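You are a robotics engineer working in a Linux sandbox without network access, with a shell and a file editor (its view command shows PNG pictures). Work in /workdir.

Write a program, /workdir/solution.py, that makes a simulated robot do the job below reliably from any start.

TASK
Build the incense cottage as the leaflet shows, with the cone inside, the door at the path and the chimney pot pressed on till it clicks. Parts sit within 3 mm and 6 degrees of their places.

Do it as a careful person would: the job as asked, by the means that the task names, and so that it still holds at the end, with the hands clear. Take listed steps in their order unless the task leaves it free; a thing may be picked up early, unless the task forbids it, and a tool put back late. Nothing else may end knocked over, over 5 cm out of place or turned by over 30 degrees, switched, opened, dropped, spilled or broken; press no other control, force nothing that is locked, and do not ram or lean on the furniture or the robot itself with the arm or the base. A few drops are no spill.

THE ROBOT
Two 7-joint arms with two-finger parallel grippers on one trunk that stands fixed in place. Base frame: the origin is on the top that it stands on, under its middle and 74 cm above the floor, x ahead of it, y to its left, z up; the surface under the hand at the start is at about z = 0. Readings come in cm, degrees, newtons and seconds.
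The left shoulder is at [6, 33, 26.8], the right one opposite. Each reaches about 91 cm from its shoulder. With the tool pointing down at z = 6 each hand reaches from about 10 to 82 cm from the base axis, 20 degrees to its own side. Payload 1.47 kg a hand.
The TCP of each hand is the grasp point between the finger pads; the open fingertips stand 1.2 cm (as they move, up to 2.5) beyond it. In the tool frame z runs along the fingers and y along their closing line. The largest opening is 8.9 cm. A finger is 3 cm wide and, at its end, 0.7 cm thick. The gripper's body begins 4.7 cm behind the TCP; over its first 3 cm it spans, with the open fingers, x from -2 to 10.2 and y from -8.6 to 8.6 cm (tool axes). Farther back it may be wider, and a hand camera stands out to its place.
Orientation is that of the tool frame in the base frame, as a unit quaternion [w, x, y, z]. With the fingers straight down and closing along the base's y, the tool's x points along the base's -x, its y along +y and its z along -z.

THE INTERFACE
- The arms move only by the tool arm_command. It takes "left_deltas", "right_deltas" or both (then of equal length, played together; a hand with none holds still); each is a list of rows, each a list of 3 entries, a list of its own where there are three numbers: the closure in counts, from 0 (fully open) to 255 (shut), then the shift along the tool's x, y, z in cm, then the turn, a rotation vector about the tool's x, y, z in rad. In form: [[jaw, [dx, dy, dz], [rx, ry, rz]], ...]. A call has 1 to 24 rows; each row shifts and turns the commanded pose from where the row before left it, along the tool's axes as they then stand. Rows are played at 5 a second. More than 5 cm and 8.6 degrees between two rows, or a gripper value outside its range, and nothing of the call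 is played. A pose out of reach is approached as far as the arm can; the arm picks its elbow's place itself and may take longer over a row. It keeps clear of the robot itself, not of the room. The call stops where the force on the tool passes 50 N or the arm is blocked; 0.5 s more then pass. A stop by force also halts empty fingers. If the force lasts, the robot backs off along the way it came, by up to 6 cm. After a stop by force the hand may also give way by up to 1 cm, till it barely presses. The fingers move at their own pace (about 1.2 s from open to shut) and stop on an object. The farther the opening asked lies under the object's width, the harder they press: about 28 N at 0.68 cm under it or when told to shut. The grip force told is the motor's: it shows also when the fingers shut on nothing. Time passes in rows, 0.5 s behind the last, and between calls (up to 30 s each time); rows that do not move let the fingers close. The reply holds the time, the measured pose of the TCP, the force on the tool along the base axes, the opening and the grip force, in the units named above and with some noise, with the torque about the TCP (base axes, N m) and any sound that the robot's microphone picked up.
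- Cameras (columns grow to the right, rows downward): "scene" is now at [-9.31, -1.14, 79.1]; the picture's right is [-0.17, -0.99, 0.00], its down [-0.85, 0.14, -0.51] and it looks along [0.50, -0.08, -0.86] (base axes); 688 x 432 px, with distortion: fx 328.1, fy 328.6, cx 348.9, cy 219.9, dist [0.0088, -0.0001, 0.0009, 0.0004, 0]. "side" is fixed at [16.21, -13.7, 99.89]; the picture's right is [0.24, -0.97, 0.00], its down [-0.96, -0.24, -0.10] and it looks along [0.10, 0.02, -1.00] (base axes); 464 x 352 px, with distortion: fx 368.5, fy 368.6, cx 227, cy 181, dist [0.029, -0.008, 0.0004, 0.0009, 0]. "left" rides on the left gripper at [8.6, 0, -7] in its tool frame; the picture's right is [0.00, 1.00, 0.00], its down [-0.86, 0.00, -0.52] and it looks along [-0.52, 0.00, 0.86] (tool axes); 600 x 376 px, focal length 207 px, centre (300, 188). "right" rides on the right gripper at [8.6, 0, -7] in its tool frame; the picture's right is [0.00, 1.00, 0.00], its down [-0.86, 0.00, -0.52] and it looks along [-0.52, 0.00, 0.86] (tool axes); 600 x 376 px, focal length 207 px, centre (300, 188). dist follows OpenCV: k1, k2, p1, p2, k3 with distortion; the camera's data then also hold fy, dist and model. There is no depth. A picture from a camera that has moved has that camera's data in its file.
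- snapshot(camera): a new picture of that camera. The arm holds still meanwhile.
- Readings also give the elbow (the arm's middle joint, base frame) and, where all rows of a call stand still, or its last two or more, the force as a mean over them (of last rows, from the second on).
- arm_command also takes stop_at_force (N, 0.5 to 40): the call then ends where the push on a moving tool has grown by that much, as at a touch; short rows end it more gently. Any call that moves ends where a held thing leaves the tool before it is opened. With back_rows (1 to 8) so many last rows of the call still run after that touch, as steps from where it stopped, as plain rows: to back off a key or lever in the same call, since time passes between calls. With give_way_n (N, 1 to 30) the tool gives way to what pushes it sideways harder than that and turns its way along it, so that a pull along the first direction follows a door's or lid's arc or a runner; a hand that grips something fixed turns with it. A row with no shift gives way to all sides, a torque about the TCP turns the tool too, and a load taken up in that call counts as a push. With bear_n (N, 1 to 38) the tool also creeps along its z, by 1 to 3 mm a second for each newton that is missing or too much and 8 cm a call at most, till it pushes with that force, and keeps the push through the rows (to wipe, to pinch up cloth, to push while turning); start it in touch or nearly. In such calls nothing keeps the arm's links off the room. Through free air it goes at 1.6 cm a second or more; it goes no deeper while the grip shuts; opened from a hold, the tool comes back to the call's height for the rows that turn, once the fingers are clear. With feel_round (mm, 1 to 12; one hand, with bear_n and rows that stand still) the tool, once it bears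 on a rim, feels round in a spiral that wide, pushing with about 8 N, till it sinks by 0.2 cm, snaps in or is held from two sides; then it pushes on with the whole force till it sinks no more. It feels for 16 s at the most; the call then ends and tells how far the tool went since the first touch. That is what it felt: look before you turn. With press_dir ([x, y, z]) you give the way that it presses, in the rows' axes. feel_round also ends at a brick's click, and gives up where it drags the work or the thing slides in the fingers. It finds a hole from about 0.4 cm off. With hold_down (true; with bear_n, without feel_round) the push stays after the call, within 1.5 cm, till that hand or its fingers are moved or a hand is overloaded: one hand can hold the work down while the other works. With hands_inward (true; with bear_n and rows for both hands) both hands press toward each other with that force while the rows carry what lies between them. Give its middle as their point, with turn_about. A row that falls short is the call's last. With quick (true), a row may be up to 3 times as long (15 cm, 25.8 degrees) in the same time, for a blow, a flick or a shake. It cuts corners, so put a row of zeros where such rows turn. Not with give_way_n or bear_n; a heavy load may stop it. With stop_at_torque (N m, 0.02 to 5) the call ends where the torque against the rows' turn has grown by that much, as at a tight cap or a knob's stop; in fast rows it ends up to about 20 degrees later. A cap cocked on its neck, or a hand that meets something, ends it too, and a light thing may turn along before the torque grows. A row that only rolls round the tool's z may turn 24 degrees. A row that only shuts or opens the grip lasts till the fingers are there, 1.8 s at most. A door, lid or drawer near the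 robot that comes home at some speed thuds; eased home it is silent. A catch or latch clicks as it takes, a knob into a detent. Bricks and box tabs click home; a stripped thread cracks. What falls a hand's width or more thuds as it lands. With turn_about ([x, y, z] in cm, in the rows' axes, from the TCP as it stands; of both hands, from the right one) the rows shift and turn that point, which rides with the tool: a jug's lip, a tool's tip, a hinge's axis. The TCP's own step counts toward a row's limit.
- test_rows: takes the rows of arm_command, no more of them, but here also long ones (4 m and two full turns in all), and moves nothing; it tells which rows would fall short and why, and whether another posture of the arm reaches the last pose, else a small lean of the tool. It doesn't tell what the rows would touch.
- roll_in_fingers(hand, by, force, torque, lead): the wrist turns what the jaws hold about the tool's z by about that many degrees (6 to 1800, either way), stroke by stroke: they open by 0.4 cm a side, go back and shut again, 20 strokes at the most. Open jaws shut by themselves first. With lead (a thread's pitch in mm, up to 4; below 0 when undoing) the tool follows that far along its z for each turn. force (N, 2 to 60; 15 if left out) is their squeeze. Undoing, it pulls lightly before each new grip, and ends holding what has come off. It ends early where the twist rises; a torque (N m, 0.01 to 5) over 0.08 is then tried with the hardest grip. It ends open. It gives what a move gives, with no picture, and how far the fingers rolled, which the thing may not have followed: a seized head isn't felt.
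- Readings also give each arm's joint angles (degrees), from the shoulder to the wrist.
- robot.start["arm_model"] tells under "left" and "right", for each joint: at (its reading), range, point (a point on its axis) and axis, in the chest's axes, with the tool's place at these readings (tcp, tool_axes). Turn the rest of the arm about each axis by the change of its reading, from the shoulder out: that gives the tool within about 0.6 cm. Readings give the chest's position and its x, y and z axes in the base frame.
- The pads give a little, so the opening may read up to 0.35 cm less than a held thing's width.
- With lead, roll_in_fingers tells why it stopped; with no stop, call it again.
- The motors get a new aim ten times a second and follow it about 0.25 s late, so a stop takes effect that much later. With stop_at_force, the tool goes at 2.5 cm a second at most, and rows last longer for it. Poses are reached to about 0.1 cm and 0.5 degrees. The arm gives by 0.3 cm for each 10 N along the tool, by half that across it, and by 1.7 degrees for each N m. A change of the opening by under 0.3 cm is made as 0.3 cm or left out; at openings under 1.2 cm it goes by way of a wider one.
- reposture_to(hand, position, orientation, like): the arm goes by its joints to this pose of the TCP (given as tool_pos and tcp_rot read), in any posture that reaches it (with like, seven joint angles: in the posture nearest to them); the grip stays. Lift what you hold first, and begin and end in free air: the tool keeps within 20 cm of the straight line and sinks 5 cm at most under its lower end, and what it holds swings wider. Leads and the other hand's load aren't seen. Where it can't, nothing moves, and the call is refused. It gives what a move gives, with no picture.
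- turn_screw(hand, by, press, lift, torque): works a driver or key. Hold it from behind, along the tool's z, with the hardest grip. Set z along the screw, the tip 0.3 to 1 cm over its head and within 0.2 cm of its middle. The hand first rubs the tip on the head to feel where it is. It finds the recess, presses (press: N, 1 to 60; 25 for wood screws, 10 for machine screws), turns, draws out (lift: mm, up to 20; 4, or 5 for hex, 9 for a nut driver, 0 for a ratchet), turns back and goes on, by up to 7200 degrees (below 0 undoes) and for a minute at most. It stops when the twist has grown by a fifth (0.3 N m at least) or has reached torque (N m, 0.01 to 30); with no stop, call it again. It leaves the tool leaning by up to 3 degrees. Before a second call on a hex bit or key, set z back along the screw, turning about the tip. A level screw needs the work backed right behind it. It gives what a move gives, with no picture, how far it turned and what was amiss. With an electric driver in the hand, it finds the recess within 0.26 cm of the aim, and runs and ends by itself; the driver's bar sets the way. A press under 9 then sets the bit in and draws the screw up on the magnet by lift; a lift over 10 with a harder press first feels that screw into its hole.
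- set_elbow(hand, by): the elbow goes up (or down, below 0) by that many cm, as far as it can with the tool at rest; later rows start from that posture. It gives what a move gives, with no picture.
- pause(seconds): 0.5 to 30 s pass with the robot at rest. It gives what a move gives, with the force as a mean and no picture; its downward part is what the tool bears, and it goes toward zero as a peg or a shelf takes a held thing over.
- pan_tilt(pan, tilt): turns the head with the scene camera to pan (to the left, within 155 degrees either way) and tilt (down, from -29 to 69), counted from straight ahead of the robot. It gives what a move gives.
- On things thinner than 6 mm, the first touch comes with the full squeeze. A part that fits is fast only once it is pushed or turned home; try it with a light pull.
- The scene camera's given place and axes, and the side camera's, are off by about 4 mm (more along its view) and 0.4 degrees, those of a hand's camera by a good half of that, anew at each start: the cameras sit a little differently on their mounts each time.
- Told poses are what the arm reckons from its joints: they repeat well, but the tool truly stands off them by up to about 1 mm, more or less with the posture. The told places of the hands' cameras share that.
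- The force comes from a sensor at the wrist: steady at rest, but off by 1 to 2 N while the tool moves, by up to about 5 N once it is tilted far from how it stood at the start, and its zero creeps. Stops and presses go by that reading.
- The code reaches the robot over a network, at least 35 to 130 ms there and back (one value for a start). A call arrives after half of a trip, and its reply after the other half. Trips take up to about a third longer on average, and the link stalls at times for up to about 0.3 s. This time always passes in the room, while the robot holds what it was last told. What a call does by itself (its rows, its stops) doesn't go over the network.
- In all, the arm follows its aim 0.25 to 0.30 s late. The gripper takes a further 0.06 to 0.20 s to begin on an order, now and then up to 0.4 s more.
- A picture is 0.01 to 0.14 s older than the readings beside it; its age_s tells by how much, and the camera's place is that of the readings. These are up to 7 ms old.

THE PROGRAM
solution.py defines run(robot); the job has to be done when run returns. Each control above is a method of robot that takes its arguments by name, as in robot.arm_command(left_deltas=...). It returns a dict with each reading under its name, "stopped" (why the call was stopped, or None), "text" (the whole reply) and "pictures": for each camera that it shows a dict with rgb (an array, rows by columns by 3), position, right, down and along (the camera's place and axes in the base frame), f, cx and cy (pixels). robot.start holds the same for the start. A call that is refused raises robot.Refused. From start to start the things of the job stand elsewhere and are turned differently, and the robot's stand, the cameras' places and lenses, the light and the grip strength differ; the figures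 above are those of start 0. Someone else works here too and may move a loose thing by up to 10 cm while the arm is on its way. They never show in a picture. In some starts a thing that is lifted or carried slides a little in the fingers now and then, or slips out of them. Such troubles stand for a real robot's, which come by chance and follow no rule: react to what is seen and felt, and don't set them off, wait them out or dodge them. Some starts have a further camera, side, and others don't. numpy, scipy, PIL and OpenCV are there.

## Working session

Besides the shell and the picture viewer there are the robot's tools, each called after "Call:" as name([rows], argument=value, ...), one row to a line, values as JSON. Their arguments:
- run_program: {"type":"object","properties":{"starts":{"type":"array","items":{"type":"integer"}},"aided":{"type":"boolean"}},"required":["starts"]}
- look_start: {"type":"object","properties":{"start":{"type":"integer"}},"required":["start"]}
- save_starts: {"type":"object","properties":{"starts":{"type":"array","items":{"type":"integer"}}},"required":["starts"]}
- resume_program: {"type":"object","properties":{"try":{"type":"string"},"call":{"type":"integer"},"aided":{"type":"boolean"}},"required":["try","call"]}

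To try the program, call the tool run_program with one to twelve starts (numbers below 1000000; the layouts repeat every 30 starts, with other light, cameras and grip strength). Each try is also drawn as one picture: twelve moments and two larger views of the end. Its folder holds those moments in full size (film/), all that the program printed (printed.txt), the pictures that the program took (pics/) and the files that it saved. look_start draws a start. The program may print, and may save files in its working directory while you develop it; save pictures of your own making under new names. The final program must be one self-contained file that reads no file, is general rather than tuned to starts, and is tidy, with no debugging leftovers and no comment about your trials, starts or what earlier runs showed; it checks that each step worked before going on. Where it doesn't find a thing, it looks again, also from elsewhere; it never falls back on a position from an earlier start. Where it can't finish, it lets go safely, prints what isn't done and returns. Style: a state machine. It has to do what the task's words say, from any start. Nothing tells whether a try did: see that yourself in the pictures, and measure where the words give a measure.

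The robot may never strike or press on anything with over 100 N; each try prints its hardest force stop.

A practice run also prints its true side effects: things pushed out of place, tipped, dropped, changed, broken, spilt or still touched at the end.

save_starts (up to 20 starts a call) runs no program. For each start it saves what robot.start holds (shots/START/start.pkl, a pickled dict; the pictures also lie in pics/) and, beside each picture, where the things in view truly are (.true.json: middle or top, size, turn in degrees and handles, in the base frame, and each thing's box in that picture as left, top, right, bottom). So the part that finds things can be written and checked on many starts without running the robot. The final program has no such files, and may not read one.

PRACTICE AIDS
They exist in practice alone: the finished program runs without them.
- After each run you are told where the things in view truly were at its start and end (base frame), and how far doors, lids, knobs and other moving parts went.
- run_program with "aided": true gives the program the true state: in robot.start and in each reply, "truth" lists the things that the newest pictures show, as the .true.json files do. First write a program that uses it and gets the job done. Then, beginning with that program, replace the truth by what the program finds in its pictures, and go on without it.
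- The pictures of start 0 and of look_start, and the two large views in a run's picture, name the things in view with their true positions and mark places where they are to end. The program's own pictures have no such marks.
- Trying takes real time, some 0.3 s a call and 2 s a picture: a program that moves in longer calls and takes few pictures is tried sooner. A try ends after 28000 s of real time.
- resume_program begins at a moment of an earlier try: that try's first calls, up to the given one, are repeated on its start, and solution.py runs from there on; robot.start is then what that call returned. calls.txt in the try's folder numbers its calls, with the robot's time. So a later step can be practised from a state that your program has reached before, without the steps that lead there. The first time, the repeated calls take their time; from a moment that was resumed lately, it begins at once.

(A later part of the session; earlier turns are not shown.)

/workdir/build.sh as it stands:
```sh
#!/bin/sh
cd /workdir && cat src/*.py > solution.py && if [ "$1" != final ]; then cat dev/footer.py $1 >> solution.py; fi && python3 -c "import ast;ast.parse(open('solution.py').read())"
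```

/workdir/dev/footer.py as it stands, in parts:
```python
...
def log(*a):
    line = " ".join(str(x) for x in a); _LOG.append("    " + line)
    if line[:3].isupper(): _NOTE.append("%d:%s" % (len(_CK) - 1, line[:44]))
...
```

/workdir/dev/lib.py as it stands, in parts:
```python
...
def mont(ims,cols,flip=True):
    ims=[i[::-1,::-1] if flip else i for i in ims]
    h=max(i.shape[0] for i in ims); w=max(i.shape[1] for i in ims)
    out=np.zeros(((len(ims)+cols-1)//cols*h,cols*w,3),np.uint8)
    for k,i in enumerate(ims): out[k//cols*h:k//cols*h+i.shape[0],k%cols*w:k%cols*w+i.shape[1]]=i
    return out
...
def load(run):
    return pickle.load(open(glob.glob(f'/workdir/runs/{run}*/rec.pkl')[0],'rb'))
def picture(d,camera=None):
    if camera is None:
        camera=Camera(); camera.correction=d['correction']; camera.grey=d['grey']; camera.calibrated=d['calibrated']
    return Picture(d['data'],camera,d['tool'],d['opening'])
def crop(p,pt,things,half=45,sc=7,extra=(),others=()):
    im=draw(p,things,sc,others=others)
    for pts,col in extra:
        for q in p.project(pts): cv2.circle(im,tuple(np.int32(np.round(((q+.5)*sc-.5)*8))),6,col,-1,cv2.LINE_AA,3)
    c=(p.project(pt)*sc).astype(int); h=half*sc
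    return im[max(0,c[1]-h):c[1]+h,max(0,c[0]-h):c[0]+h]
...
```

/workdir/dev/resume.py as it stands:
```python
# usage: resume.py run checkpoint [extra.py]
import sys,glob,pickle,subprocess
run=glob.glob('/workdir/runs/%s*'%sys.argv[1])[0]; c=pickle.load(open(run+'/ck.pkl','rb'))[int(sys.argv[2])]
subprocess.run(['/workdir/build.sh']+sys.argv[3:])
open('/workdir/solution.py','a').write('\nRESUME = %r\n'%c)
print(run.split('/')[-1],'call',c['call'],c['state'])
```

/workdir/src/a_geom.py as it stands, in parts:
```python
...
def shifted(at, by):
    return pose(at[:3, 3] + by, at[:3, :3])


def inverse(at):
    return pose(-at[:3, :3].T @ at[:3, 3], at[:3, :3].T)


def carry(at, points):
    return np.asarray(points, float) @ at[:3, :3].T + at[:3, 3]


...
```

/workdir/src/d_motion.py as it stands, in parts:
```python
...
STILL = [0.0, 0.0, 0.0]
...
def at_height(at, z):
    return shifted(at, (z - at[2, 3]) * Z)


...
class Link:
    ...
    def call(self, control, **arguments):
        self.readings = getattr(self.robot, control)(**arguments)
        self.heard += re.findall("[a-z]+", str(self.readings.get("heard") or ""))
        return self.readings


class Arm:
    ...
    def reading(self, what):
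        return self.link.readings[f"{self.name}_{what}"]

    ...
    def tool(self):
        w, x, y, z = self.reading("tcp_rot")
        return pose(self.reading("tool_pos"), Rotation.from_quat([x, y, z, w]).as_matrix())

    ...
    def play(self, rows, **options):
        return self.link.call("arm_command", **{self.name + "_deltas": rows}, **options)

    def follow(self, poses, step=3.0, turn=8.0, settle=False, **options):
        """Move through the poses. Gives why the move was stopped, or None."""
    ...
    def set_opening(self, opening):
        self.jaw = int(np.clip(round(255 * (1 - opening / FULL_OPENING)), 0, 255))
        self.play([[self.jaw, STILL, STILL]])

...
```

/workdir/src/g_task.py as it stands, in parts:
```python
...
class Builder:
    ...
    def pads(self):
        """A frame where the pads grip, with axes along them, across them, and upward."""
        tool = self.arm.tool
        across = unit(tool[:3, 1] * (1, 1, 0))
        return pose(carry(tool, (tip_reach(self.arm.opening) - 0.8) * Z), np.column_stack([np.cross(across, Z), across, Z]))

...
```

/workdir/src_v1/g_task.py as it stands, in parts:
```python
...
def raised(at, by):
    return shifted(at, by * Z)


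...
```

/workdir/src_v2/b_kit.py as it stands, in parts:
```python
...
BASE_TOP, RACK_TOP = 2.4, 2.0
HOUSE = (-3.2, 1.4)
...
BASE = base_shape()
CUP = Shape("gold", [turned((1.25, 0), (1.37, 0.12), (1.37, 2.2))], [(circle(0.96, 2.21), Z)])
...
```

Call:
run_program(starts=[9,16,19,27,6,3], aided=true)

```text
start 9: the program ran to its end; ended at 564 s after 345 calls; force stops 0; side effects: none; picture: runs/023_start9/film.png
truly, at the start (base frame, cm): cottage base middle [34.2, -10.8, 1.2], turned -92.0 degrees; door wall middle [26.6, 12.5, 4.9], turned -93.0 degrees; two-window wall middle [31.8, 12.2, 4.9], turned -93.0 degrees; end wall middle [27.6, -32.3, 4.9], turned -82.0 degrees; end wall middle [32.8, -31.5, 4.9], turned -82.0 degrees; tall fir middle [37.0, 11.8, 6.0], turned -93.0 degrees; short fir middle [22.5, -33.0, 4.5], turned -82.0 degrees; burner cup middle [20.2, -16.2, 1.1], turned 56.0 degrees; incense cone middle [15.4, -25.7, 1.7], turned -166.0 degrees; cottage roof middle [49.3, -11.2, 3.6], turned -103.0 degrees; chimney pot middle [49.1, -21.6, 1.3], turned -33.0 degrees; mould divider middle [31.2, -53.5, 4.7], turned -90.0 degrees; mould divider middle [35.8, -53.5, 4.7], turned -90.0 degrees; mould divider middle [26.6, -53.5, 4.7], turned -90.0 degrees; mould divider middle [40.4, -53.5, 4.7], turned -90.0 degrees; divider rack middle [33.5, -53.5, 1.0], turned -90.0 degrees
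truly, at the end (base frame, cm): cottage base middle [34.2, -10.8, 1.2], turned -92.0 degrees; door wall middle [32.1, -7.5, 5.3], turned -91.0 degrees; two-window wall middle [39.3, -7.7, 5.3], turned 88.0 degrees; end wall middle [35.6, -12.3, 5.3], turned -1.0 degrees; end wall middle [35.9, -2.3, 5.3], turned -2.0 degrees; tall fir middle [38.0, -17.7, 6.4], turned 87.0 degrees; short fir middle [31.5, -18.3, 4.9], turned -92.0 degrees; burner cup middle [35.7, -7.5, 2.6], turned -49.0 degrees; incense cone middle [35.8, -7.5, 4.7], turned -170.0 degrees; cottage roof middle [35.8, -7.5, 12.0], turned 88.0 degrees; chimney pot middle [35.8, -7.6, 15.9], turned -27.0 degrees; vanity slab middle [36.0, 49.0, 1.0], turned -90.0 degrees; cottage leaflet middle [64.9, -12.0, 13.3], turned -90.0 degrees; panel rack middle [27.6, -32.3, 1.0], turned -82.0 degrees; wall rack middle [31.8, 12.2, 1.0], turned -93.0 degrees
8:STOP  the held thing left the tool; the comm; 8:TRAVEL FAILED stopped in row 5 (right hand):; 9:lost burner cu; 9:LOST burner cup [ 24.48 -13.29   7.52]; 10:survey burner cu; 14:TAKE FAILED None None; 15:survey burner cu; 32:settle incense c; 33:retry incense c; 63:settle inner end; 73:settle door wall; 74:retry door wall; 77:settle door wall; snap {'left': 54.7, 'right': 22.19} | cpu 55 real 551

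start 16: the program ran to its end; ended at 528 s after 328 calls; force stops 0; side effects: none; picture: runs/023_start16/film.png
truly, at the start (base frame, cm): cottage base middle [28.3, -18.3, 1.2], turned -93.0 degrees; door wall middle [15.4, 1.6, 4.9], turned -99.0 degrees; two-window wall middle [20.5, 0.8, 4.9], turned -99.0 degrees; end wall middle [31.0, -37.5, 4.9], turned -87.0 degrees; end wall middle [36.2, -37.2, 4.9], turned -87.0 degrees; tall fir middle [25.6, -0.1, 6.0], turned -99.0 degrees; short fir middle [25.8, -37.7, 4.5], turned -87.0 degrees; burner cup middle [11.9, -26.1, 1.1], turned -162.0 degrees; incense cone middle [10.0, -18.0, 1.7], turned -136.0 degrees; cottage roof middle [44.0, -13.7, 3.6], turned -106.0 degrees; chimney pot middle [42.4, -30.8, 1.3], turned 23.0 degrees; cottage leaflet middle [59.9, -17.0, 13.3], turned -90.0 degrees; panel rack middle [31.0, -37.5, 1.0], turned -87.0 degrees; mould divider middle [26.2, -58.5, 4.7], turned -90.0 degrees; mould divider middle [30.8, -58.5, 4.7], turned -90.0 degrees; mould divider middle [21.6, -58.5, 4.7], turned -90.0 degrees
truly, at the end (base frame, cm): cottage base middle [28.3, -18.4, 1.2], turned -93.0 degrees; door wall middle [26.3, -15.0, 5.3], turned 87.0 degrees; two-window wall middle [33.4, -15.4, 5.3], turned 87.0 degrees; end wall middle [29.6, -20.0, 5.3], turned -3.0 degrees; end wall middle [30.1, -10.5, 5.3], turned 177.0 degrees; tall fir middle [31.9, -25.4, 6.4], turned 87.0 degrees; short fir middle [25.3, -25.8, 4.9], turned 87.0 degrees; burner cup middle [29.8, -15.3, 2.6], turned 99.0 degrees; incense cone middle [29.8, -15.2, 4.7], turned -87.0 degrees; cottage roof middle [29.9, -15.2, 12.0], turned 87.0 degrees; chimney pot middle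 [29.9, -15.2, 15.9], turned -67.0 degrees; panel rack middle [31.0, -37.5, 1.0], turned -87.0 degrees; vanity slab middle [31.0, 44.0, 1.0], turned -90.0 degrees; cottage leaflet middle [59.9, -17.0, 13.3], turned -90.0 degrees; wall rack middle [20.5, 0.8, 1.0], turned -99.0 degrees
7:SHORT 3.62 0.2; 7:TAKE FAILED fell short None; 7:SHORT 2.13 0.2; 8:survey burner cu; 52:settle outer end; 62:settle inner end; snap; 101:settle short fir {'left': 52.88, 'right': 44.42} | cpu 50 real 515

start 19: the program ran to its end; ended at 489 s after 300 calls; force stops 0; side effects: none; picture: runs/023_start19/film.png
truly, at the start (base frame, cm): cottage base middle [33.1, -11.0, 1.2], turned -101.0 degrees; door wall middle [26.6, 9.6, 4.9], turned -99.0 degrees; two-window wall middle [31.8, 8.8, 4.9], turned -99.0 degrees; end wall middle [34.4, -30.3, 4.9], turned -89.0 degrees; end wall middle [39.6, -30.2, 4.9], turned -89.0 degrees; tall fir middle [36.9, 8.0, 6.0], turned -99.0 degrees; short fir middle [29.2, -30.4, 4.5], turned -89.0 degrees; burner cup middle [12.6, -25.3, 1.1], turned 89.0 degrees; incense cone middle [15.1, -12.9, 1.7], turned 168.0 degrees; cottage roof middle [49.8, -7.0, 3.6], turned -96.0 degrees; chimney pot middle [49.4, -23.1, 1.3], turned 58.0 degrees; mould divider middle [40.4, -53.5, 4.7], turned -90.0 degrees; mould divider middle [35.8, -53.5, 4.7], turned -90.0 degrees; mould divider middle [31.2, -53.5, 4.7], turned -90.0 degrees; divider rack middle [33.5, -53.5, 1.0], turned -90.0 degrees; panel rack middle [34.4, -30.3, 1.0], turned -89.0 degrees
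truly, at the end (base frame, cm): cottage base middle [33.1, -11.0, 1.2], turned -101.0 degrees; door wall middle [31.6, -7.4, 5.3], turned -101.0 degrees; two-window wall middle [38.6, -8.7, 5.3], turned -101.0 degrees; end wall middle [36.0, -3.4, 5.3], turned -10.0 degrees; end wall middle [34.2, -12.8, 5.3], turned -11.0 degrees; tall fir middle [35.8, -18.4, 6.4], turned 77.0 degrees; short fir middle [29.3, -18.0, 4.9], turned -100.0 degrees; burner cup middle [35.1, -8.1, 2.6], turned -4.0 degrees; incense cone middle [35.0, -8.1, 4.7], turned -112.0 degrees; cottage roof middle [35.1, -8.1, 12.0], turned 78.0 degrees; chimney pot middle [35.1, -8.1, 15.9], turned 94.0 degrees; panel rack middle [34.3, -30.3, 1.0], turned -89.0 degrees; vanity slab middle [36.0, 49.0, 1.0], turned -90.0 degrees; cottage leaflet middle [64.9, -12.0, 13.3], turned -90.0 degrees; wall rack middle [31.8, 8.8, 1.0], turned -99.0 degrees
7:TAKE FAILED None None; 8:survey burner cu; 61:settle door wall; snap; 100:settle tall fir {'left': 54.8, 'right': 48.9} | cpu 52 real 490

start 27: the program ran to its end; ended at 513 s after 300 calls; force stops 0; side effects: none; picture: runs/023_start27/film.png
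truly, at the start (base frame, cm): cottage base middle [36.3, -12.0, 1.2], turned -91.0 degrees; door wall middle [22.6, 6.7, 4.9], turned -64.0 degrees; two-window wall middle [27.3, 9.0, 4.9], turned -64.0 degrees; end wall middle [24.3, -30.7, 4.9], turned -89.0 degrees; end wall middle [29.5, -30.6, 4.9], turned -89.0 degrees; tall fir middle [32.0, 11.3, 6.0], turned -64.0 degrees; short fir middle [19.1, -30.8, 4.5], turned -89.0 degrees; burner cup middle [20.9, -14.3, 1.1], turned -124.0 degrees; incense cone middle [13.1, -21.8, 1.7], turned 24.0 degrees; cottage roof middle [50.5, -8.0, 3.6], turned -90.0 degrees; chimney pot middle [47.8, -24.5, 1.3], turned -46.0 degrees; cottage leaflet middle [64.9, -12.0, 13.3], turned -90.0 degrees; mould divider middle [40.4, -53.5, 4.7], turned -90.0 degrees; mould divider middle [35.8, -53.5, 4.7], turned -90.0 degrees; mould divider middle [31.2, -53.5, 4.7], turned -90.0 degrees; mould divider middle [26.6, -53.5, 4.7], turned -90.0 degrees
truly, at the end (base frame, cm): cottage base middle [36.3, -12.0, 1.2], turned -91.0 degrees; door wall middle [34.3, -8.7, 5.3], turned 89.0 degrees; two-window wall middle [41.4, -8.8, 5.3], turned 89.0 degrees; end wall middle [37.7, -13.5, 5.3], turned 0.0 degrees; end wall middle [37.8, -4.0, 5.3], turned -1.0 degrees; tall fir middle [40.3, -18.8, 6.4], turned -90.0 degrees; short fir middle [33.7, -19.5, 4.9], turned 90.0 degrees; burner cup middle [37.8, -8.8, 2.6], turned -172.0 degrees; incense cone middle [37.8, -8.7, 4.7], turned 16.0 degrees; cottage roof middle [37.8, -8.8, 12.0], turned 89.0 degrees; chimney pot middle [37.8, -8.8, 15.9], turned -86.0 degrees; cottage leaflet middle [64.9, -12.0, 13.3], turned -90.0 degrees; vanity slab middle [36.0, 49.0, 1.0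], turned -90.0 degrees; panel rack middle [24.3, -30.7, 1.0], turned -89.0 degrees; wall rack middle [27.3, 9.0, 1.0], turned -64.0 degrees
11:settle burner cu; 12:retry burner cu; 15:settle burner cu; 16:retry burner cu; 28:settle incense c; 29:retry incense c; snap {'left': 51.4, 'right': 40.9} | cpu 50 real 509

start 6: the program ran to its end; ended at 190 s after 114 calls; force stops 0; side effects: none; picture: runs/023_start6/film.png
truly, at the start (base frame, cm): cottage base middle [29.0, -12.0, 1.2], turned -90.0 degrees; door wall middle [27.8, 13.4, 4.9], turned -124.0 degrees; two-window wall middle [32.1, 10.4, 4.9], turned -124.0 degrees; end wall middle [31.6, -32.8, 4.9], turned -83.0 degrees; end wall middle [36.7, -32.2, 4.9], turned -83.0 degrees; tall fir middle [36.4, 7.5, 6.0], turned -124.0 degrees; short fir middle [26.4, -33.5, 4.5], turned -83.0 degrees; burner cup middle [7.7, -20.2, 1.1], turned 150.0 degrees; incense cone middle [13.6, -3.5, 1.7], turned 84.0 degrees; cottage roof middle [45.5, -8.0, 3.6], turned -90.0 degrees; chimney pot middle [46.6, -25.7, 1.3], turned -1.0 degrees; cottage leaflet middle [59.9, -12.0, 13.3], turned -90.0 degrees; mould divider middle [35.4, -53.5, 4.7], turned -90.0 degrees; mould divider middle [30.8, -53.5, 4.7], turned -90.0 degrees; wall rack middle [32.1, 10.4, 1.0], turned -124.0 degrees; divider rack middle [28.5, -53.5, 1.0], turned -90.0 degrees
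truly, at the end (base frame, cm): cottage base middle [29.0, -12.0, 1.2], turned -90.0 degrees; door wall middle [27.9, 13.4, 4.9], turned -124.0 degrees; two-window wall middle [32.2, 10.6, 4.9], turned -124.0 degrees; end wall middle [31.6, -32.8, 4.9], turned -83.0 degrees; end wall middle [36.7, -32.2, 4.9], turned -83.0 degrees; tall fir middle [36.5, 7.6, 6.0], turned -124.0 degrees; short fir middle [26.4, -33.5, 4.5], turned -83.0 degrees; burner cup middle [25.5, 2.9, 1.1], turned 60.0 degrees; incense cone middle [13.6, -3.5, 1.7], turned 84.0 degrees; cottage roof middle [45.5, -8.0, 3.6], turned -90.0 degrees; chimney pot middle [46.6, -25.7, 1.3], turned -1.0 degrees; wall rack middle [32.2, 10.5, 1.0], turned -124.0 degrees; vanity slab middle [31.0, 49.0, 1.0], turned -90.0 degrees; jar lid middle [28.5, 24.0, 1.7], turned -90.0 degrees; tumbler top middle [37.0, 24.0, 1.0], turned -90.0 degrees; soap grid middle [21.5, 30.5, 1.1], turned -90.0 degrees
Not done: the burner cup does not go in. Not in place: burner cup, incense cone, two-window wall, outer end wall, inner end wall, door wall, roof, chimney pot, short fir, tall fir.
11:settle burner cu; 12:retry burner cu; 15:settle burner cu; 16:retry burner cu; 19:settle burner cu; 20:retry burner cu; 23:settle burner cu; 24:retry burner cu; 27:settle burner cu; 28:retry burner cu; 31:settle burner cu; 32:retry burner cu; 35:settle burner cu; 36:retry burner cu; 39:settle burner cu; 40:retry burner cu; 43:settle burner cu; 44:retry burner cu {'left': 54.7, 'right': 46.0} | cpu 35 real 232

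start 3: the program ran to its end; ended at 469 s after 284 calls; force stops 0; side effects: none; picture: runs/023_start3/film.png
truly, at the start (base frame, cm): cottage base middle [30.3, -12.0, 1.2], turned -92.0 degrees; door wall middle [18.3, 11.3, 4.9], turned -96.0 degrees; two-window wall middle [23.4, 10.8, 4.9], turned -96.0 degrees; end wall middle [33.0, -32.7, 4.9], turned -80.0 degrees; end wall middle [38.2, -31.9, 4.9], turned -80.0 degrees; tall fir middle [28.6, 10.2, 6.0], turned -96.0 degrees; short fir middle [27.9, -33.6, 4.5], turned -80.0 degrees; burner cup middle [16.7, -7.0, 1.1], turned 45.0 degrees; incense cone middle [10.6, -9.3, 1.7], turned 85.0 degrees; cottage roof middle [44.6, -7.2, 3.6], turned -92.0 degrees; chimney pot middle [43.7, -19.5, 1.3], turned 19.0 degrees; cottage leaflet middle [59.9, -12.0, 13.3], turned -90.0 degrees; mould divider middle [35.4, -53.5, 4.7], turned -90.0 degrees; mould divider middle [30.8, -53.5, 4.7], turned -90.0 degrees; mould divider middle [26.2, -53.5, 4.7], turned -90.0 degrees; wall rack middle [23.4, 10.8, 1.0], turned -96.0 degrees
truly, at the end (base frame, cm): cottage base middle [30.3, -12.0, 1.2], turned -92.0 degrees; door wall middle [28.3, -8.6, 5.3], turned -92.0 degrees; two-window wall middle [35.4, -8.9, 5.3], turned 88.0 degrees; end wall middle [31.6, -13.5, 5.3], turned -2.0 degrees; end wall middle [32.0, -4.1, 5.3], turned 178.0 degrees; tall fir middle [34.0, -18.9, 6.4], turned 88.0 degrees; short fir middle [27.5, -19.4, 4.9], turned -94.0 degrees; burner cup middle [31.8, -8.8, 2.6], turned -19.0 degrees; incense cone middle [31.9, -8.7, 4.7], turned -119.0 degrees; cottage roof middle [31.9, -8.8, 12.0], turned 88.0 degrees; chimney pot middle [31.9, -8.8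, 15.9], turned 52.0 degrees; vanity slab middle [31.0, 49.0, 1.0], turned -90.0 degrees; cottage leaflet middle [59.9, -12.0, 13.3], turned -90.0 degrees; panel rack middle [33.0, -32.7, 1.0], turned -80.0 degrees; wall rack middle [23.4, 10.8, 1.0], turned -96.0 degrees; cotton jar middle [32.0, 32.5, 2.5], turned -90.0 degrees
38:settle outer end; 57:settle door wall; snap; 87:settle short fir {'left': 53.71, 'right': 48.6} | cpu 47 real 474
```

```bash
cd /workdir && cat > dev/lg.sh <<'E'
#!/bin/sh
# lg.sh run from to
awk -v a=$2 -v b=$3 '/^#/{n=substr($1,2)+0} n>=a&&n<=b' /workdir/runs/$1/log.txt | grep -v "^        " | sed "s/ right$//; s/'in tool', //" | cut -c1-120
E
chmod +x dev/lg.sh; dev/lg.sh 023_start6 5 21; echo ======; dev/lg.sh 023_start27 7 16; dev/lg.sh 023_start27 23 32
```

```text
#5 56s/119/31 plan burner cup
    option 8.1 base  tilts 30 30 rolls 171.0 123.0 True
#6 56s/131/32 approach burner cup
    picture 8 ([7.7, -20.2, 1.1], 150.0, 0, [4.52, -0.05, 8.61])
    refit burner cup 0.89 [-0.09 -0.07  0.  ] 2.3
#7 94s/136/32 take burner cup
    picture 9 ([7.7, -20.2, 1.1], 150.0, 0, [1.14, -0.06, 2.49])
    refit burner cup 0.91 [0.07 0.14 0.18] 0.7
    gripped 2.8 [0.0, 0.7, 0.2] [-0.016 -0.039  0.015]
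#8 103s/142/32 carry burner cup
#9 108s/147/32 align burner cup
    picture 10 ([30.3, -8.7, 4.7], 57.0, 0, [1.16, 0.04, 2.75])
    refit base 0.89 [-0.03  0.   -0.01] 0.0
    in hand 0.78 [-0.    0.05  0.01] [0. 0. 0.]
#10 108s/148/32 insert burner cup
    insert True short 0.81 [-0.04 -0.    0.81] []
#11 113s/152/32 settle burner cup
    picture 11 ([30.4, -8.7, 3.3], 57.0, 0, [1.16, -0.01, 2.77])
    over seat 0.76 [-0.   -0.04  0.78]
#12 114s/154/32 retry burner cup
#13 116s/156/32 align burner cup
    picture 12 ([30.4, -8.7, 4.8], 57.0, 0, [1.2, 0.0, 2.78])
    refit base 0.91 [ 0.02 -0.01 -0.  ] 0.0
    in hand 0.82 [-0.    0.06 -0.03] [0. 0. 0.]
#14 116s/156/32 insert burner cup
    insert True short 0.87 [-0.03 -0.01  0.87] []
#15 121s/161/32 settle burner cup
    picture 13 ([30.2, -8.6, 3.4], 56.0, 8, [1.07, 0.0, 2.82])
    over seat 0.63 [-0.   -0.04  0.76]
#16 122s/163/33 retry burner cup
#17 124s/164/33 align burner cup
    picture 14 ([30.3, -8.6, 4.9], 56.0, 8, [1.03, 0.01, 2.74])
    refit base 0.92 [-0.03 -0.    0.  ] 0.0
    in hand 0.73 [ 0.18  0.06 -0.02] [-0.1 -7.1 -0. ]
#18 124s/165/33 insert burner cup
    insert True short 0.82 [ 0.05 -0.02  0.82] []
#19 130s/169/33 settle burner cup
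    picture 15 ([30.5, -8.8, 3.4], 56.0, 1, [1.04, 0.01, 2.77])
    over seat 0.83 [-0.   -0.04  0.76]
#20 131s/171/33 retry burner cup
#21 132s/173/33 align burner cup
    picture 16 ([30.4, -8.8, 4.9], 56.0, 1, [1.03, 0.04, 2.78])
    refit base 0.91 [ 0.02  0.02 -0.02] 0.0
    in hand 0.62 [ 0.14  0.02 -0.05] [-0.1 -6.6  0. ]
======
#7 94s/133/32 take burner cup
    picture 9 ([20.9, -14.3, 1.1], -124.0, 0, [-0.12, 0.08, 2.48])
    refit burner cup 0.91 [-0.    0.01  0.04] 0.8
    gripped 2.75 [-0.2, -0.2, 0.0] [-0.073  0.046 -0.018]
#8 101s/138/32 carry burner cup
#9 104s/141/32 align burner cup
    picture 10 ([37.7, -8.8, 4.9], -172.0, 0, [-0.13, 0.07, 2.49])
    refit base 1.0 [ 0.01  0.04 -0.02] 0.0
    in hand 0.84 [ 0.   -0.04 -0.01] [-0.  0.  0.]
#10 104s/142/33 insert burner cup
    insert True short 0.74 [-0.04 -0.04  0.74] []
#11 109s/146/33 settle burner cup
    picture 11 ([37.8, -8.8, 3.3], -172.0, 0, [-0.09, 0.04, 2.5])
    over seat 0.81 [ 0.01 -0.04  0.71]
#12 110s/148/33 retry burner cup
#13 112s/149/33 align burner cup
    picture 12 ([37.7, -8.7, 4.9], -172.0, 0, [-0.13, 0.04, 2.52])
    refit base 0.98 [-0.02 -0.01 -0.02] 0.0
    in hand 0.83 [ 0.01 -0.04 -0.04] [-0.  0.  0.]
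#14 112s/150/33 insert burner cup
    insert True short 0.82 [-0.04 -0.02  0.82] []
#15 118s/155/33 settle burner cup
    picture 13 ([37.8, -8.7, 3.4], -172.0, 0, [-0.05, -0.01, 2.49])
    over seat 0.84 [ 0.01 -0.02  0.9 ]
#16 119s/156/33 retry burner cup
#23 134s/172/34 approach incense cone
    picture 17 ([13.1, -21.8, 1.7], 24.0, 0, [4.48, 0.24, 8.13])
    refit incense cone 1.0 [ 0.05 -0.05  0.  ] 1.7
#24 141s/175/34 take incense cone
    picture 18 ([13.1, -21.8, 1.7], 24.0, 0, [0.87, 0.02, 2.13])
    refit incense cone 0.93 [-0.05 -0.05 -0.05] 1.0
    gripped 1.25 [-0.4, -0.6, 0.1] [ 0.004 -0.031  0.03 ]
#25 150s/181/35 carry incense cone
#26 154s/184/35 align incense cone
    picture 19 ([37.8, -8.7, 7.0], 15.0, 0, [0.87, -0.02, 1.99])
    refit base 0.96 [ 0.   -0.    0.03] 0.0
    refit burner cup 0.62 [ 0.14  0.1  -0.  ] 2.0
    in hand 0.83 [ 0.07  0.04 -0.04] [-0.1 -3.4 -0. ]
#27 154s/185/35 insert incense cone
    insert True short 0.57 [-0.1  -0.01  0.57] []
#28 159s/190/35 settle incense cone
    picture 20 ([38.0, -8.6, 5.4], 16.0, 4, [0.83, -0.03, 1.96])
    over seat 0.95 [-0.    0.03  0.58]
#29 160s/191/35 retry incense cone
#30 162s/193/35 align incense cone
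    picture 21 ([37.9, -8.7, 7.1], 17.0, 4, [0.82, -0.04, 2.01])
    refit base 0.97 [-0.02 -0.01 -0.01] 0.1
    refit burner cup 0.64 [0.14 0.09 0.  ] 1.2
    in hand 0.92 [ 0.01  0.02 -0.04] [-0. -0. -0.]
#31 162s/193/35 insert incense cone
    insert True short -0.09 [-0.07 -0.06 -0.09] []
#32 169s/199/35 release incense cone
```

```bash
cd /workdir && dev/lg.sh 023_start9 11 17; dev/lg.sh 023_start9 53 55;  dev/lg.sh 023_start9 71 80; tail -22 runs/023_start9/log.txt; echo =====; dev/lg.sh 023_start19 5 7
```

```text
#11 120s/154/36 choose burner cup
#12 120s/154/36 plan burner cup
    option 1.2 base  tilts 0 0 rolls 128.0 48.0 True
#13 120s/155/36 approach burner cup
    picture 13 ([22.6, -15.3, 1.1], 39.0, 0, [-0.18, -0.32, 9.45])
    refit burner cup 0.95 [-0.08  0.15 -0.  ] 3.2
#14 129s/159/36 take burner cup
    picture 14 ([23.2, -21.3, 1.1], 38.0, 0, [1.14, 5.75, 2.51])
    refit burner cup 0.36 [ 0.  0. -0.] 1.2
    TAKE FAILED None None
#15 134s/162/36 survey burner cup
    picture 15 ([23.2, -21.3, 1.1], 38.0, 0, [-16.75, 9.14, 31.96])
    picture 16 ([23.2, -21.3, 1.1], 38.0, 0, [-19.55, -8.03, 31.79])
    picture 17 ([23.2, -21.3, 1.1], 38.0, 0, [-27.17, 15.64, 31.94])
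    refit base 0.92 [-0.02  0.    0.  ] 0.1
    refit rack 0.86 [-0.01  0.   -0.01] 0.1
    refit rack 0.7 [-0.02  0.    0.02] 0.1
    refit burner cup 0 [-0.16  0.02  0.01] 0.1
    refit incense cone 1.0 [-0.01 -0.01 -0.03] 0.4
    refit two-window wall 0.93 [-0.02  0.   -0.02] 0.1
    refit outer end wall 0.9 [-0.    0.02  0.03] 0.1
    refit inner end wall 0.91 [0.04 0.03 0.06] 0.4
    refit door wall 0.94 [-0.01  0.01 -0.01] 0.2
    refit roof 0.83 [ 0.   -0.    0.02] 0.0
    refit chimney pot 0.82 [-0.01  0.01  0.03] 3.4
    refit short fir 0.89 [0.02 0.01 0.06] 0.3
    refit tall fir 0.77 [ 0.04 -0.01 -0.02] 3.5
    candidate burner cup 0.88 [ 23.2 -21.6   0. ]
    faces []
#16 151s/174/38 choose burner cup
#17 151s/174/38 plan burner cup
    option 2.2 base  tilts 15 15 rolls 171.0 77.0 True
#53 277s/281/44 insert outer end wall
    insert True short -0.0 [-0.04 -0.09 -0.  ] []
#54 289s/295/44 release outer end wall
#55 293s/298/44 verify outer end wall
    picture 38 ([35.9, -2.9, 5.3], -1.0, 0, [0.02, -0.06, 8.73])
    picture 39 ([35.9, -2.9, 5.3], -1.0, 0, [3.08, -0.05, 11.02])
    refit base 0.97 [-0.04 -0.    0.01] 0.0
    seat outer end wall 0.98 0.97 0.05 0.9
#71 352s/352/46 align door wall
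    picture 48 ([32.1, -7.6, 13.9], -91.0, 0, [0.09, 0.01, 3.44])
    refit base 0.88 [0.05 0.03 0.01] 0.1
    in hand 0.93 [-0.   -0.07 -0.04] [-0.6 -0.  -0. ]
#72 352s/353/46 insert door wall
    insert True short 0.84 [-0.06  0.17  0.84] []
#73 365s/367/46 settle door wall
    picture 49 ([32.3, -7.5, 6.1], -91.0, 2, [0.05, -0.1, 3.46])
    over seat 0.99 [-0.01 -0.01  0.79]
#74 368s/371/46 retry door wall
#75 371s/375/46 align door wall
    picture 50 ([32.2, -7.5, 13.9], -91.0, 1, [0.12, 0.05, 3.44])
    refit base 0.94 [-0.02 -0.01  0.01] 0.1
    in hand 0.97 [ 0.   -0.03  0.04] [-0.2 -0.  -0.2]
#76 371s/375/46 insert door wall
    insert True short 0.81 [-0.09  0.07  0.81] []
#77 384s/392/46 settle door wall
    picture 51 ([32.1, -7.5, 5.3], -91.0, 0, [0.3, -0.12, 4.17])
    over seat 0.91 [-0.01 -0.02 -0.  ]
#78 386s/395/46 release door wall
#79 389s/397/46 verify door wall
    picture 52 ([32.1, -7.5, 5.3], -91.0, 0, [0.31, -0.12, 9.38])
    picture 53 ([32.1, -7.5, 5.3], -91.0, 0, [2.97, -0.13, 11.0])
    refit base 0.87 [ 0.    0.01 -0.02] 0.1
    seat door wall 0.9 0.95 0.07 1.0
#80 393s/400/47 choose door wall
    picture 71 ([38.0, -17.8, 7.7], 87.0, 0, 'in tool', [-0.02, -0.04, 3.66])
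    refit base 0.96 [-0.03 -0.03  0.03] 0.1
    in hand 0.87 [ 0.    0.04 -0.92] [ 0.1  0.  -0.1]
#115 533s/525/52 insert tall fir right
    insert True short -0.08 [ 0.09 -0.   -0.08] []
#116 540s/532/52 release tall fir right
#117 543s/535/52 verify tall fir right
    picture 72 ([38.0, -17.7, 6.4], 87.0, 0, 'in tool', [-0.11, 0.01, 10.54])
    picture 73 ([38.0, -17.7, 6.4], 87.0, 0, 'in tool', [2.97, -0.03, 10.96])
    refit base 0.93 [ 0.02 -0.01 -0.  ] 0.1
    seat tall fir 0.86 0.87 0.03 0.4
#118 546s/538/53 choose tall fir right
#119 546s/538/53 inspect None right
    picture 74
    picture 75
    picture 76
    refit base 0.99 [ 0.06 -0.04  0.01] 0.1
    seat roof 0.95 0.95 0.14 0.4
    seat chimney pot 0.91 0.95 0.17 0.5
    seat short fir 0.93 0.93 0.06 0.4
    seat tall fir 0.87 0.86 0.02 0.3
#120 561s/549/55 finish None right
=====
#5 54s/120/33 plan burner cup
    option 16.4 base  tilts 30 30 rolls 184.0 179.0 True
#6 54s/133/34 approach burner cup
    picture 8 ([12.6, -25.3, 1.1], 89.0, 0, [4.61, -0.16, 8.63])
    refit burner cup 0.89 [-0.03  0.11  0.  ] 0.2
#7 93s/139/34 take burner cup
    picture 9 ([20.9, -22.9, 1.1], 89.0, 0, [6.55, 5.88, -0.52])
    refit burner cup 0.34 [-0.01 -0.02 -0.03] 0.2
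    TAKE FAILED None None
```

```bash
cd /workdir && cat > dev/tl.py <<'E'
# tl.py run name : timeline of a thing's truth
import sys,pickle,glob
R=pickle.load(open(glob.glob('/workdir/runs/%s*/rec.pkl'%sys.argv[1])[0],'rb')); last=None
for k,d in enumerate(R):
    now=sorted((t['centre'],t['yaw'],t['tilt']) for t in d['truth'] or [] if t['name']==sys.argv[2])
    if now!=last and k>=int(sys.argv[3]): print(k,d['ck'],d['state'],d['part'],now)
    last=now
E
python3 dev/tl.py 023_start9 "end wall" 44; cat dev/x_ins.py | head -40; grep -n "feel_round\|give_way" src_v1/* dev/*.py | head
```

```text
49 73 settle door wall [([35.6, -12.4, 5.3], -1.0, 0), ([35.9, -2.8, 5.3], -1.0, 0)]
51 77 settle door wall [([35.6, -12.4, 5.3], -1.0, 0), ([35.9, -2.3, 5.3], -2.0, 9)]
57 88 verify roof [([35.6, -12.4, 5.3], -1.0, 0), ([35.9, -2.4, 5.3], -2.0, 9)]
64 102 approach short fir [([35.6, -12.3, 5.3], -1.0, 0), ([35.9, -2.3, 5.3], -2.0, 9)]

def run(robot):
    link = Link(robot); arm = Arm(link, "right"); arm.jaw = 255
    def st(tag, r=None):
        r = link.readings
        print(tag, arm.tool[:3, 3].round(3), round(between(arm.tool[:3,2], -Z), 2), arm.reading("ft_force"), arm.reading("wrist_torque"), arm.opening, r.get("heard"), (r.get("stopped") or "")[:10])
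    def tr():
        r = robot.snapshot(camera="right")
        print("   ", [(t["name"][:9], t["centre"], t["yaw"], t["tilt"]) for t in r["truth"] if norm(np.array(t["centre"]) - arm.tool[:3,3]) < 4.5 and t["centre"][2]>4.8 or t["name"]=="cottage base"])
    link.call("pause", seconds=0.5); arm.aim = a0 = arm.tool
    st("start"); tr()
    arm.set_opening(1.3); st("loose"); tr()
    arm.set_opening(0); st("grip"); tr()
    arm.follow([raised(a0, -1.3)], step=0.16, stop_at_force=6); st("push"); tr()
src_v1/g_task.py:262:            r = arm.play([[arm.jaw, STILL, STILL]] * 3, bear_n=8, feel_round=3, press_dir=(arm.tool[:3, :3].T @ -Z).tolist())
src_v1/g_task.py:276:            r = arm.play([[arm.jaw, STILL, STILL]] * 5, bear_n=force, give_way_n=3)
```

```bash
cd /workdir && sed -n 245,285p src_v1/g_task.py; cat > dev/x_feel.py <<'E'

def HOOK(b, state):
    arm, part, link, R = b.arm, b.part, b.link, b.link.robot
    place = b.place(); P = b.pads()[:3, :3]
    def tr():
        r = R.snapshot(camera="right")
        return [(t["centre"], t["yaw"], t["tilt"]) for t in r["truth"] if t["name"] in (NAME, "cottage base")]
    for off in OFFS:
        p = shifted(place, P @ (*off, 0))
        arm.follow([at_height(arm.aim, p[2, 3] + 1.6), raised(p, 1.6)], step=0.5, settle=True)
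        f0, t0 = arm.force, np.array(arm.reading("wrist_torque"))
        st = arm.follow([raised(p, -1)], step=0.16, stop_at_force=8)
        link.call("pause", seconds=0.5)
        f, t = P.T @ (arm.force - f0), P.T @ (np.array(arm.reading("wrist_torque")) - t0)
        short = arm.tool[2, 3] - place[2, 3]
        print(off, "short %.2f" % short, "f", f.round(1), "t", t.round(2), tr())
        if short > 0.3:
            t1 = link.readings["time_s"]
            r = arm.play([[arm.jaw, STILL, STILL]] * 2, bear_n=8, feel_round=4, press_dir=(arm.tool[:3, :3].T @ -Z).tolist())
            arm.aim = arm.tool
            print("   feel %.0fs" % (r["time_s"] - t1), (P.T @ (arm.tool[:3, 3] - place[:3, 3])).round(2), arm.force, r["stopped"], [(k, v) for k, v in r.items() if k not in R.r.start and k != "truth"], tr())
    return None
NAME, OFFS = "burner cup", [(0, 0), (0.15, 0), (-0.15, 0), (0, 0.15), (0, -0.15), (0.25, 0.25)]
E
python3 dev/resume.py 023_start6 10 dev/x_feel.py
```

```text
                round(fits[-1][0], 2))
        held = fits[2][1] if apart(fits[1][1], fits[2][1])[0] < 0.12 else fits[1][1]
        self.in_hand = inverse(held) @ picture.tool
        arm.follow([raised(part.goal @ self.spin @ self.in_hand, part.hover)], settle=True)
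        return self.insert

    def insert(self):
        """Lower the part till it touches, and check that it went in."""
        part, arm = self.part, self.arm
        place = part.goal @ self.spin @ self.in_hand
        stopped = arm.follow([raised(place, 1.5)], step=0.2, stop_at_force=4)
        stopped = stopped or arm.follow([raised(place, -0.6)], step=0.16, stop_at_force=9)
        short = arm.tool[2, 3] - place[2, 3]
        log("insert", bool(stopped), "short", round(short, 3), "xy", (place[:3, :3].T @ (arm.tool[:3, 3] - place[:3, 3])).round(3), arm.reading("ft_force"), arm.reading("wrist_torque"))
        if not self.still_holds():
            return self.lost
        if 0.35 < short < 1.3:
            r = arm.play([[arm.jaw, STILL, STILL]] * 3, bear_n=8, feel_round=3, press_dir=(arm.tool[:3, :3].T @ -Z).tolist())
            arm.aim = arm.tool
            short = arm.tool[2, 3] - place[2, 3]
            log("felt", "short", round(short, 3), "xy", (place[:3, :3].T @ (arm.tool[:3, 3] - place[:3, 3])).round(3))
        if short < 0.35:
            return self.press if part.shape is POT else self.release
        arm.follow([raised(place, part.hover)], settle=True)
        return self.align if self.again("insert", 2) else self.give_up(f"the {part.name} does not go in")

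    def press(self):
        """Press the pot on till it clicks."""
        part, arm = self.part, self.arm
        place = part.goal @ self.spin @ self.in_hand
        for force in (14, 22, 30, 38):
            r = arm.play([[arm.jaw, STILL, STILL]] * 5, bear_n=force, give_way_n=3)
            log("press", force, (arm.tool[:3, 3] - place[:3, 3]).round(2), apart(arm.tool, place)[1], arm.reading("ft_force"), r.get("heard"))
            if r.get("heard"):
                break
        arm.aim = arm.tool
        return self.release

    def release(self):
        """Let go, draw back, and see that the part stands in its seat."""
        part, arm = self.part, self.arm
023_start6 call 47 insert
```

Call:
resume_program(try="023_start6", call=47, aided=true)

```text
start 6: the program ran to its end; ended at 168 s after 31 calls; force stops 0; side effects: cottage cup is still touched; picture: runs/024_start6/film.png
truly, at the start (base frame, cm): cottage base middle [29.0, -12.0, 1.2], turned -90.0 degrees; door wall middle [27.8, 13.4, 4.9], turned -124.0 degrees; two-window wall middle [32.1, 10.4, 4.9], turned -124.0 degrees; end wall middle [31.6, -32.8, 4.9], turned -83.0 degrees; end wall middle [36.7, -32.2, 4.9], turned -83.0 degrees; tall fir middle [36.4, 7.5, 6.0], turned -124.0 degrees; short fir middle [26.4, -33.5, 4.5], turned -83.0 degrees; burner cup middle [7.7, -20.2, 1.1], turned 150.0 degrees; incense cone middle [13.6, -3.5, 1.7], turned 84.0 degrees; cottage roof middle [45.5, -8.0, 3.6], turned -90.0 degrees; chimney pot middle [46.6, -25.7, 1.3], turned -1.0 degrees; cottage leaflet middle [59.9, -12.0, 13.3], turned -90.0 degrees; mould divider middle [35.4, -53.5, 4.7], turned -90.0 degrees; mould divider middle [30.8, -53.5, 4.7],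 turned -90.0 degrees; wall rack middle [32.1, 10.4, 1.0], turned -124.0 degrees; divider rack middle [28.5, -53.5, 1.0], turned -90.0 degrees
truly, at the end (base frame, cm): cottage base middle [28.9, -12.0, 1.2], turned -89.0 degrees; door wall middle [27.8, 13.4, 4.9], turned -124.0 degrees; two-window wall middle [32.1, 10.4, 4.9], turned -124.0 degrees; end wall middle [31.6, -32.8, 4.9], turned -83.0 degrees; end wall middle [36.7, -32.2, 4.9], turned -83.0 degrees; tall fir middle [36.4, 7.5, 6.0], turned -124.0 degrees; short fir middle [26.4, -33.5, 4.5], turned -83.0 degrees; burner cup middle [30.4, -8.8, 2.8], turned 53.0 degrees; incense cone middle [13.6, -3.5, 1.7], turned 84.0 degrees; cottage roof middle [45.5, -8.0, 3.6], turned -90.0 degrees; chimney pot middle [46.6, -25.7, 1.3], turned -1.0 degrees; wall rack middle [32.1, 10.4, 1.0], turned -124.0 degrees; panel rack middle [31.6, -32.8, 1.0], turned -83.0 degrees; cottage leaflet middle [59.9, -12.0, 13.3], turned -90.0 degrees; jar lid middle [28.5, 24.0, 1.7], turned -90.0 degrees; tumbler top middle [37.0, 24.0, 1.0], turned -90.0 degrees
2, -8.5, 3.5], 56.0, 6)]
   feel 10s [-0.2   0.06  0.19] [-0.2  0.2  0.6] stopped in row 2 (right hand): it sank and bears again, or is held from two sides; the commanded pose is now the measured one [('left_mean force', [0.18, -0.38, 0.06]), ('right_mean force', [1.02, -1.8, 6.59]), ("right joints allow a turn about the tool's z of", [130.0, -280.0]), ('the right tool went since the first touch', [0.25, -0.28, -0.76]), ('stopped in row 2 (right hand)', 'it sank and bears again, or is held from two sides; the commanded pose is now the measured one')] [([29.0, -12.0, 1.2], -90.0, 0), ([30.5, -8.8, 2.8], 53.0, 8)]
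(-0.15, 0) short 0.18 f [-0.2  0.7  1.1] t [-0.03  0.01 -0.02] [([29.0, -12.0, 1.2], -90.0, 0), ([30.5, -8.8, 2.8], 54.0, 9)]
(0, 0.15) short 0.23 f [-4.2 -2.5 -1.4] t [-0.11  0.26 -0.01] [([29.0, -12.0, 1.2], -90.0, 0), ([30.5, -8.8, 2.8], 54.0, 10)]
(0, -0.15) short 0.83 f [-0.9  0.3  0.7] t [ 0.04 -0.03  0.02] [([28.9, -12.0, 1.2], -89.0, 0), ([30.1, -8.6, 3.4], 54.0, 11)]
   feel 6s [-0.21  0.05  0.21] [0.4 0.4 0.8] stopped in row 2 (right hand): it sank and bears again, or is held from two sides; the commanded pose is now the measured one [('left_mean force', [0.14, -0.35, 0.06]), ('right_mean force', [-0.17, -1.35, 6.2]), ("right joints allow a turn about the tool's z of", [130.0, -280.0]), ('the right tool went since the first touch', [0.33, -0.23, -0.6]), ('stopped in row 2 (right hand)', 'it sank and bears again, or is held from two sides; the commanded pose is now the measured one')] [([28.9, -12.0, 1.2], -89.0, 0), ([30.4, -8.8, 2.9], 53.0, 13)]
(0.25, 0.25) short 0.83 f [-1.  -1.9  2.2] t [-0.02 -0.02  0.01] [([28.9, -12.0, 1.2], -89.0, 0), ([30.0, -8.7, 3.5], 53.0, 12)]
   feel 8s [-0.17  0.1   0.2 ] [0.5 0.8 0.9] stopped in row 2 (right hand): it sank and bears again, or is held from two sides; the commanded pose is now the measured one [('left_mean force', [0.25, -0.38, 0.03]), ('right_mean force', [1.7, -0.8, 6.53]), ("right joints allow a turn about the tool's z of", [130.0, -280.0]), ('the right tool went since the first touch', [0.39, -0.09, -0.63]), ('stopped in row 2 (right hand)', 'it sank and bears again, or is held from two sides; the commanded pose is now the measured one')] [([28.9, -12.0, 1.2], -89.0, 0), ([30.4, -8.8, 2.8], 53.0, 12)]
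0:STOP  it sank and bears again, or is held fr; 0:STOP  it sank and bears again, or is held fr; 0:STOP  it sank and bears again, or is held fr {'left': 55.2, 'right': 55.0} | cpu 1 real 66
```

```bash
cd /workdir && head -3 runs/024_start6/printed.txt | cut -c1-260; cat > /tmp/a.py <<'E'
exec(open('/workdir/dev/lib.py').read())
ims=[]
for run,ks in (('023_start6',(10,11)),('023_start27',(10,11))):
  R=load(run)
  for k in ks:
    d=R[k]; p=picture(d); base=d['things'][0][1]; cup=d['tool']@inverse(d['in_hand'])
    ims.append(crop(p,carry(base,(*HOUSE,BASE_TOP+.8)),[(BASE,base),(CUP,cup)],half=50,sc=5))
cv2.imwrite('/workdir/view/a.png',mont(ims,2))
E
python3 /tmp/a.py
```

```text
(0, 0) short 0.10 f [0.5 0.4 1.1] t [0.02 0.02 0.03] [([29.0, -12.0, 1.2], -90.0, 0), ([30.4, -8.7, 2.6], 57.0, 0)]
(0.15, 0) short 0.95 f [0.4 0.5 0.5] t [-0.05  0.07 -0.03] [([29.0, -12.0, 1.2], -90.0, 0), ([30.2, -8.5, 3.5], 56.0, 6)]
   feel 10s [-0.2   0.06  0.19] [-0.2  0.2  0.6] stopped in row 2 (right hand): it sank and bears again, or is held from two sides; the commanded pose is now the measured one [('left_mean force', [0.18, -0.38, 0.06]), ('right_mean force', [1.02, -1.8, 6.59]), 
```

View /workdir/view/a.png

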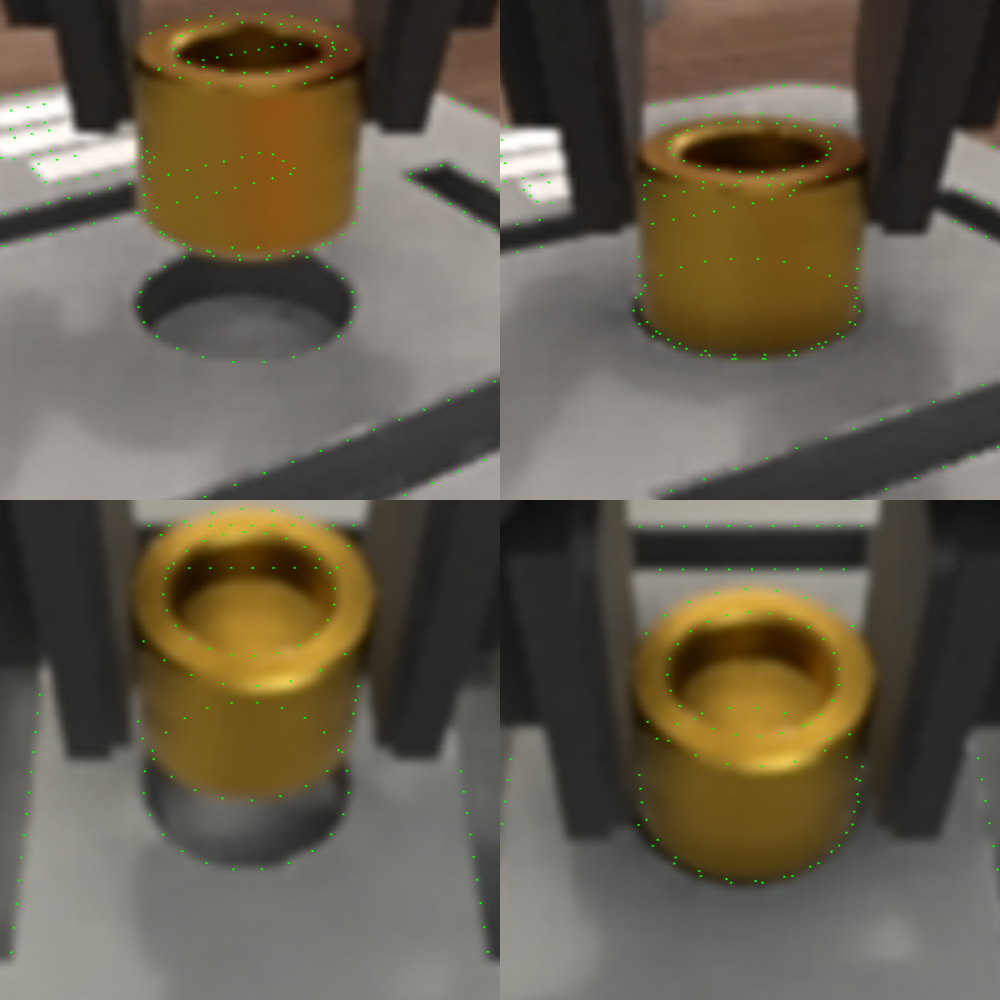

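```bash
cd /workdir && cat > dev/x_feel.py <<'E'

def HOOK(b, state):
    arm, part, link, R = b.arm, b.part, b.link, b.link.robot
    place = b.place(); P = b.pads()[:3, :3]
    def tr():
        r = R.snapshot(camera="right")
        return [(t["centre"], t["tilt"]) for t in r["truth"] if t["name"] in (NAME,)]
    for off in OFFS:
        p = shifted(place, P @ (*off, 0))
        arm.follow([at_height(arm.aim, p[2, 3] + 1.6), raised(p, 1.6)], step=0.5, settle=True)
        st = arm.follow([raised(p, -1)], step=0.16, stop_at_force=5)
        short = arm.tool[2, 3] - place[2, 3]
        a = tr()
        arm.set_opening(b.grasp.width + 0.5)
        c = tr()
        print(off, "short %.2f" % short, a, c)
        if c[0][0][2] > 2.7:
            arm.set_opening(0); print("    regrip", tr())
            r = arm.play([[arm.jaw, STILL, STILL]] * 2, bear_n=8, feel_round=4, press_dir=(arm.tool[:3, :3].T @ -Z).tolist()); arm.aim = arm.tool
            a = tr(); arm.set_opening(b.grasp.width + 0.5); print("    felt", a, tr())
        arm.follow([place], step=0.2, settle=True); arm.set_opening(0)
    return None
NAME, OFFS = "burner cup", [(0.15, 0), (-0.2, 0), (0, 0.2), (0, -0.15), (0.28, 0), (-0.35, 0), (0, -0.3), (0.25, 0.25)]
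E
python3 dev/resume.py 023_start6 10 dev/x_feel.py
```

```text
023_start6 call 47 insert
```

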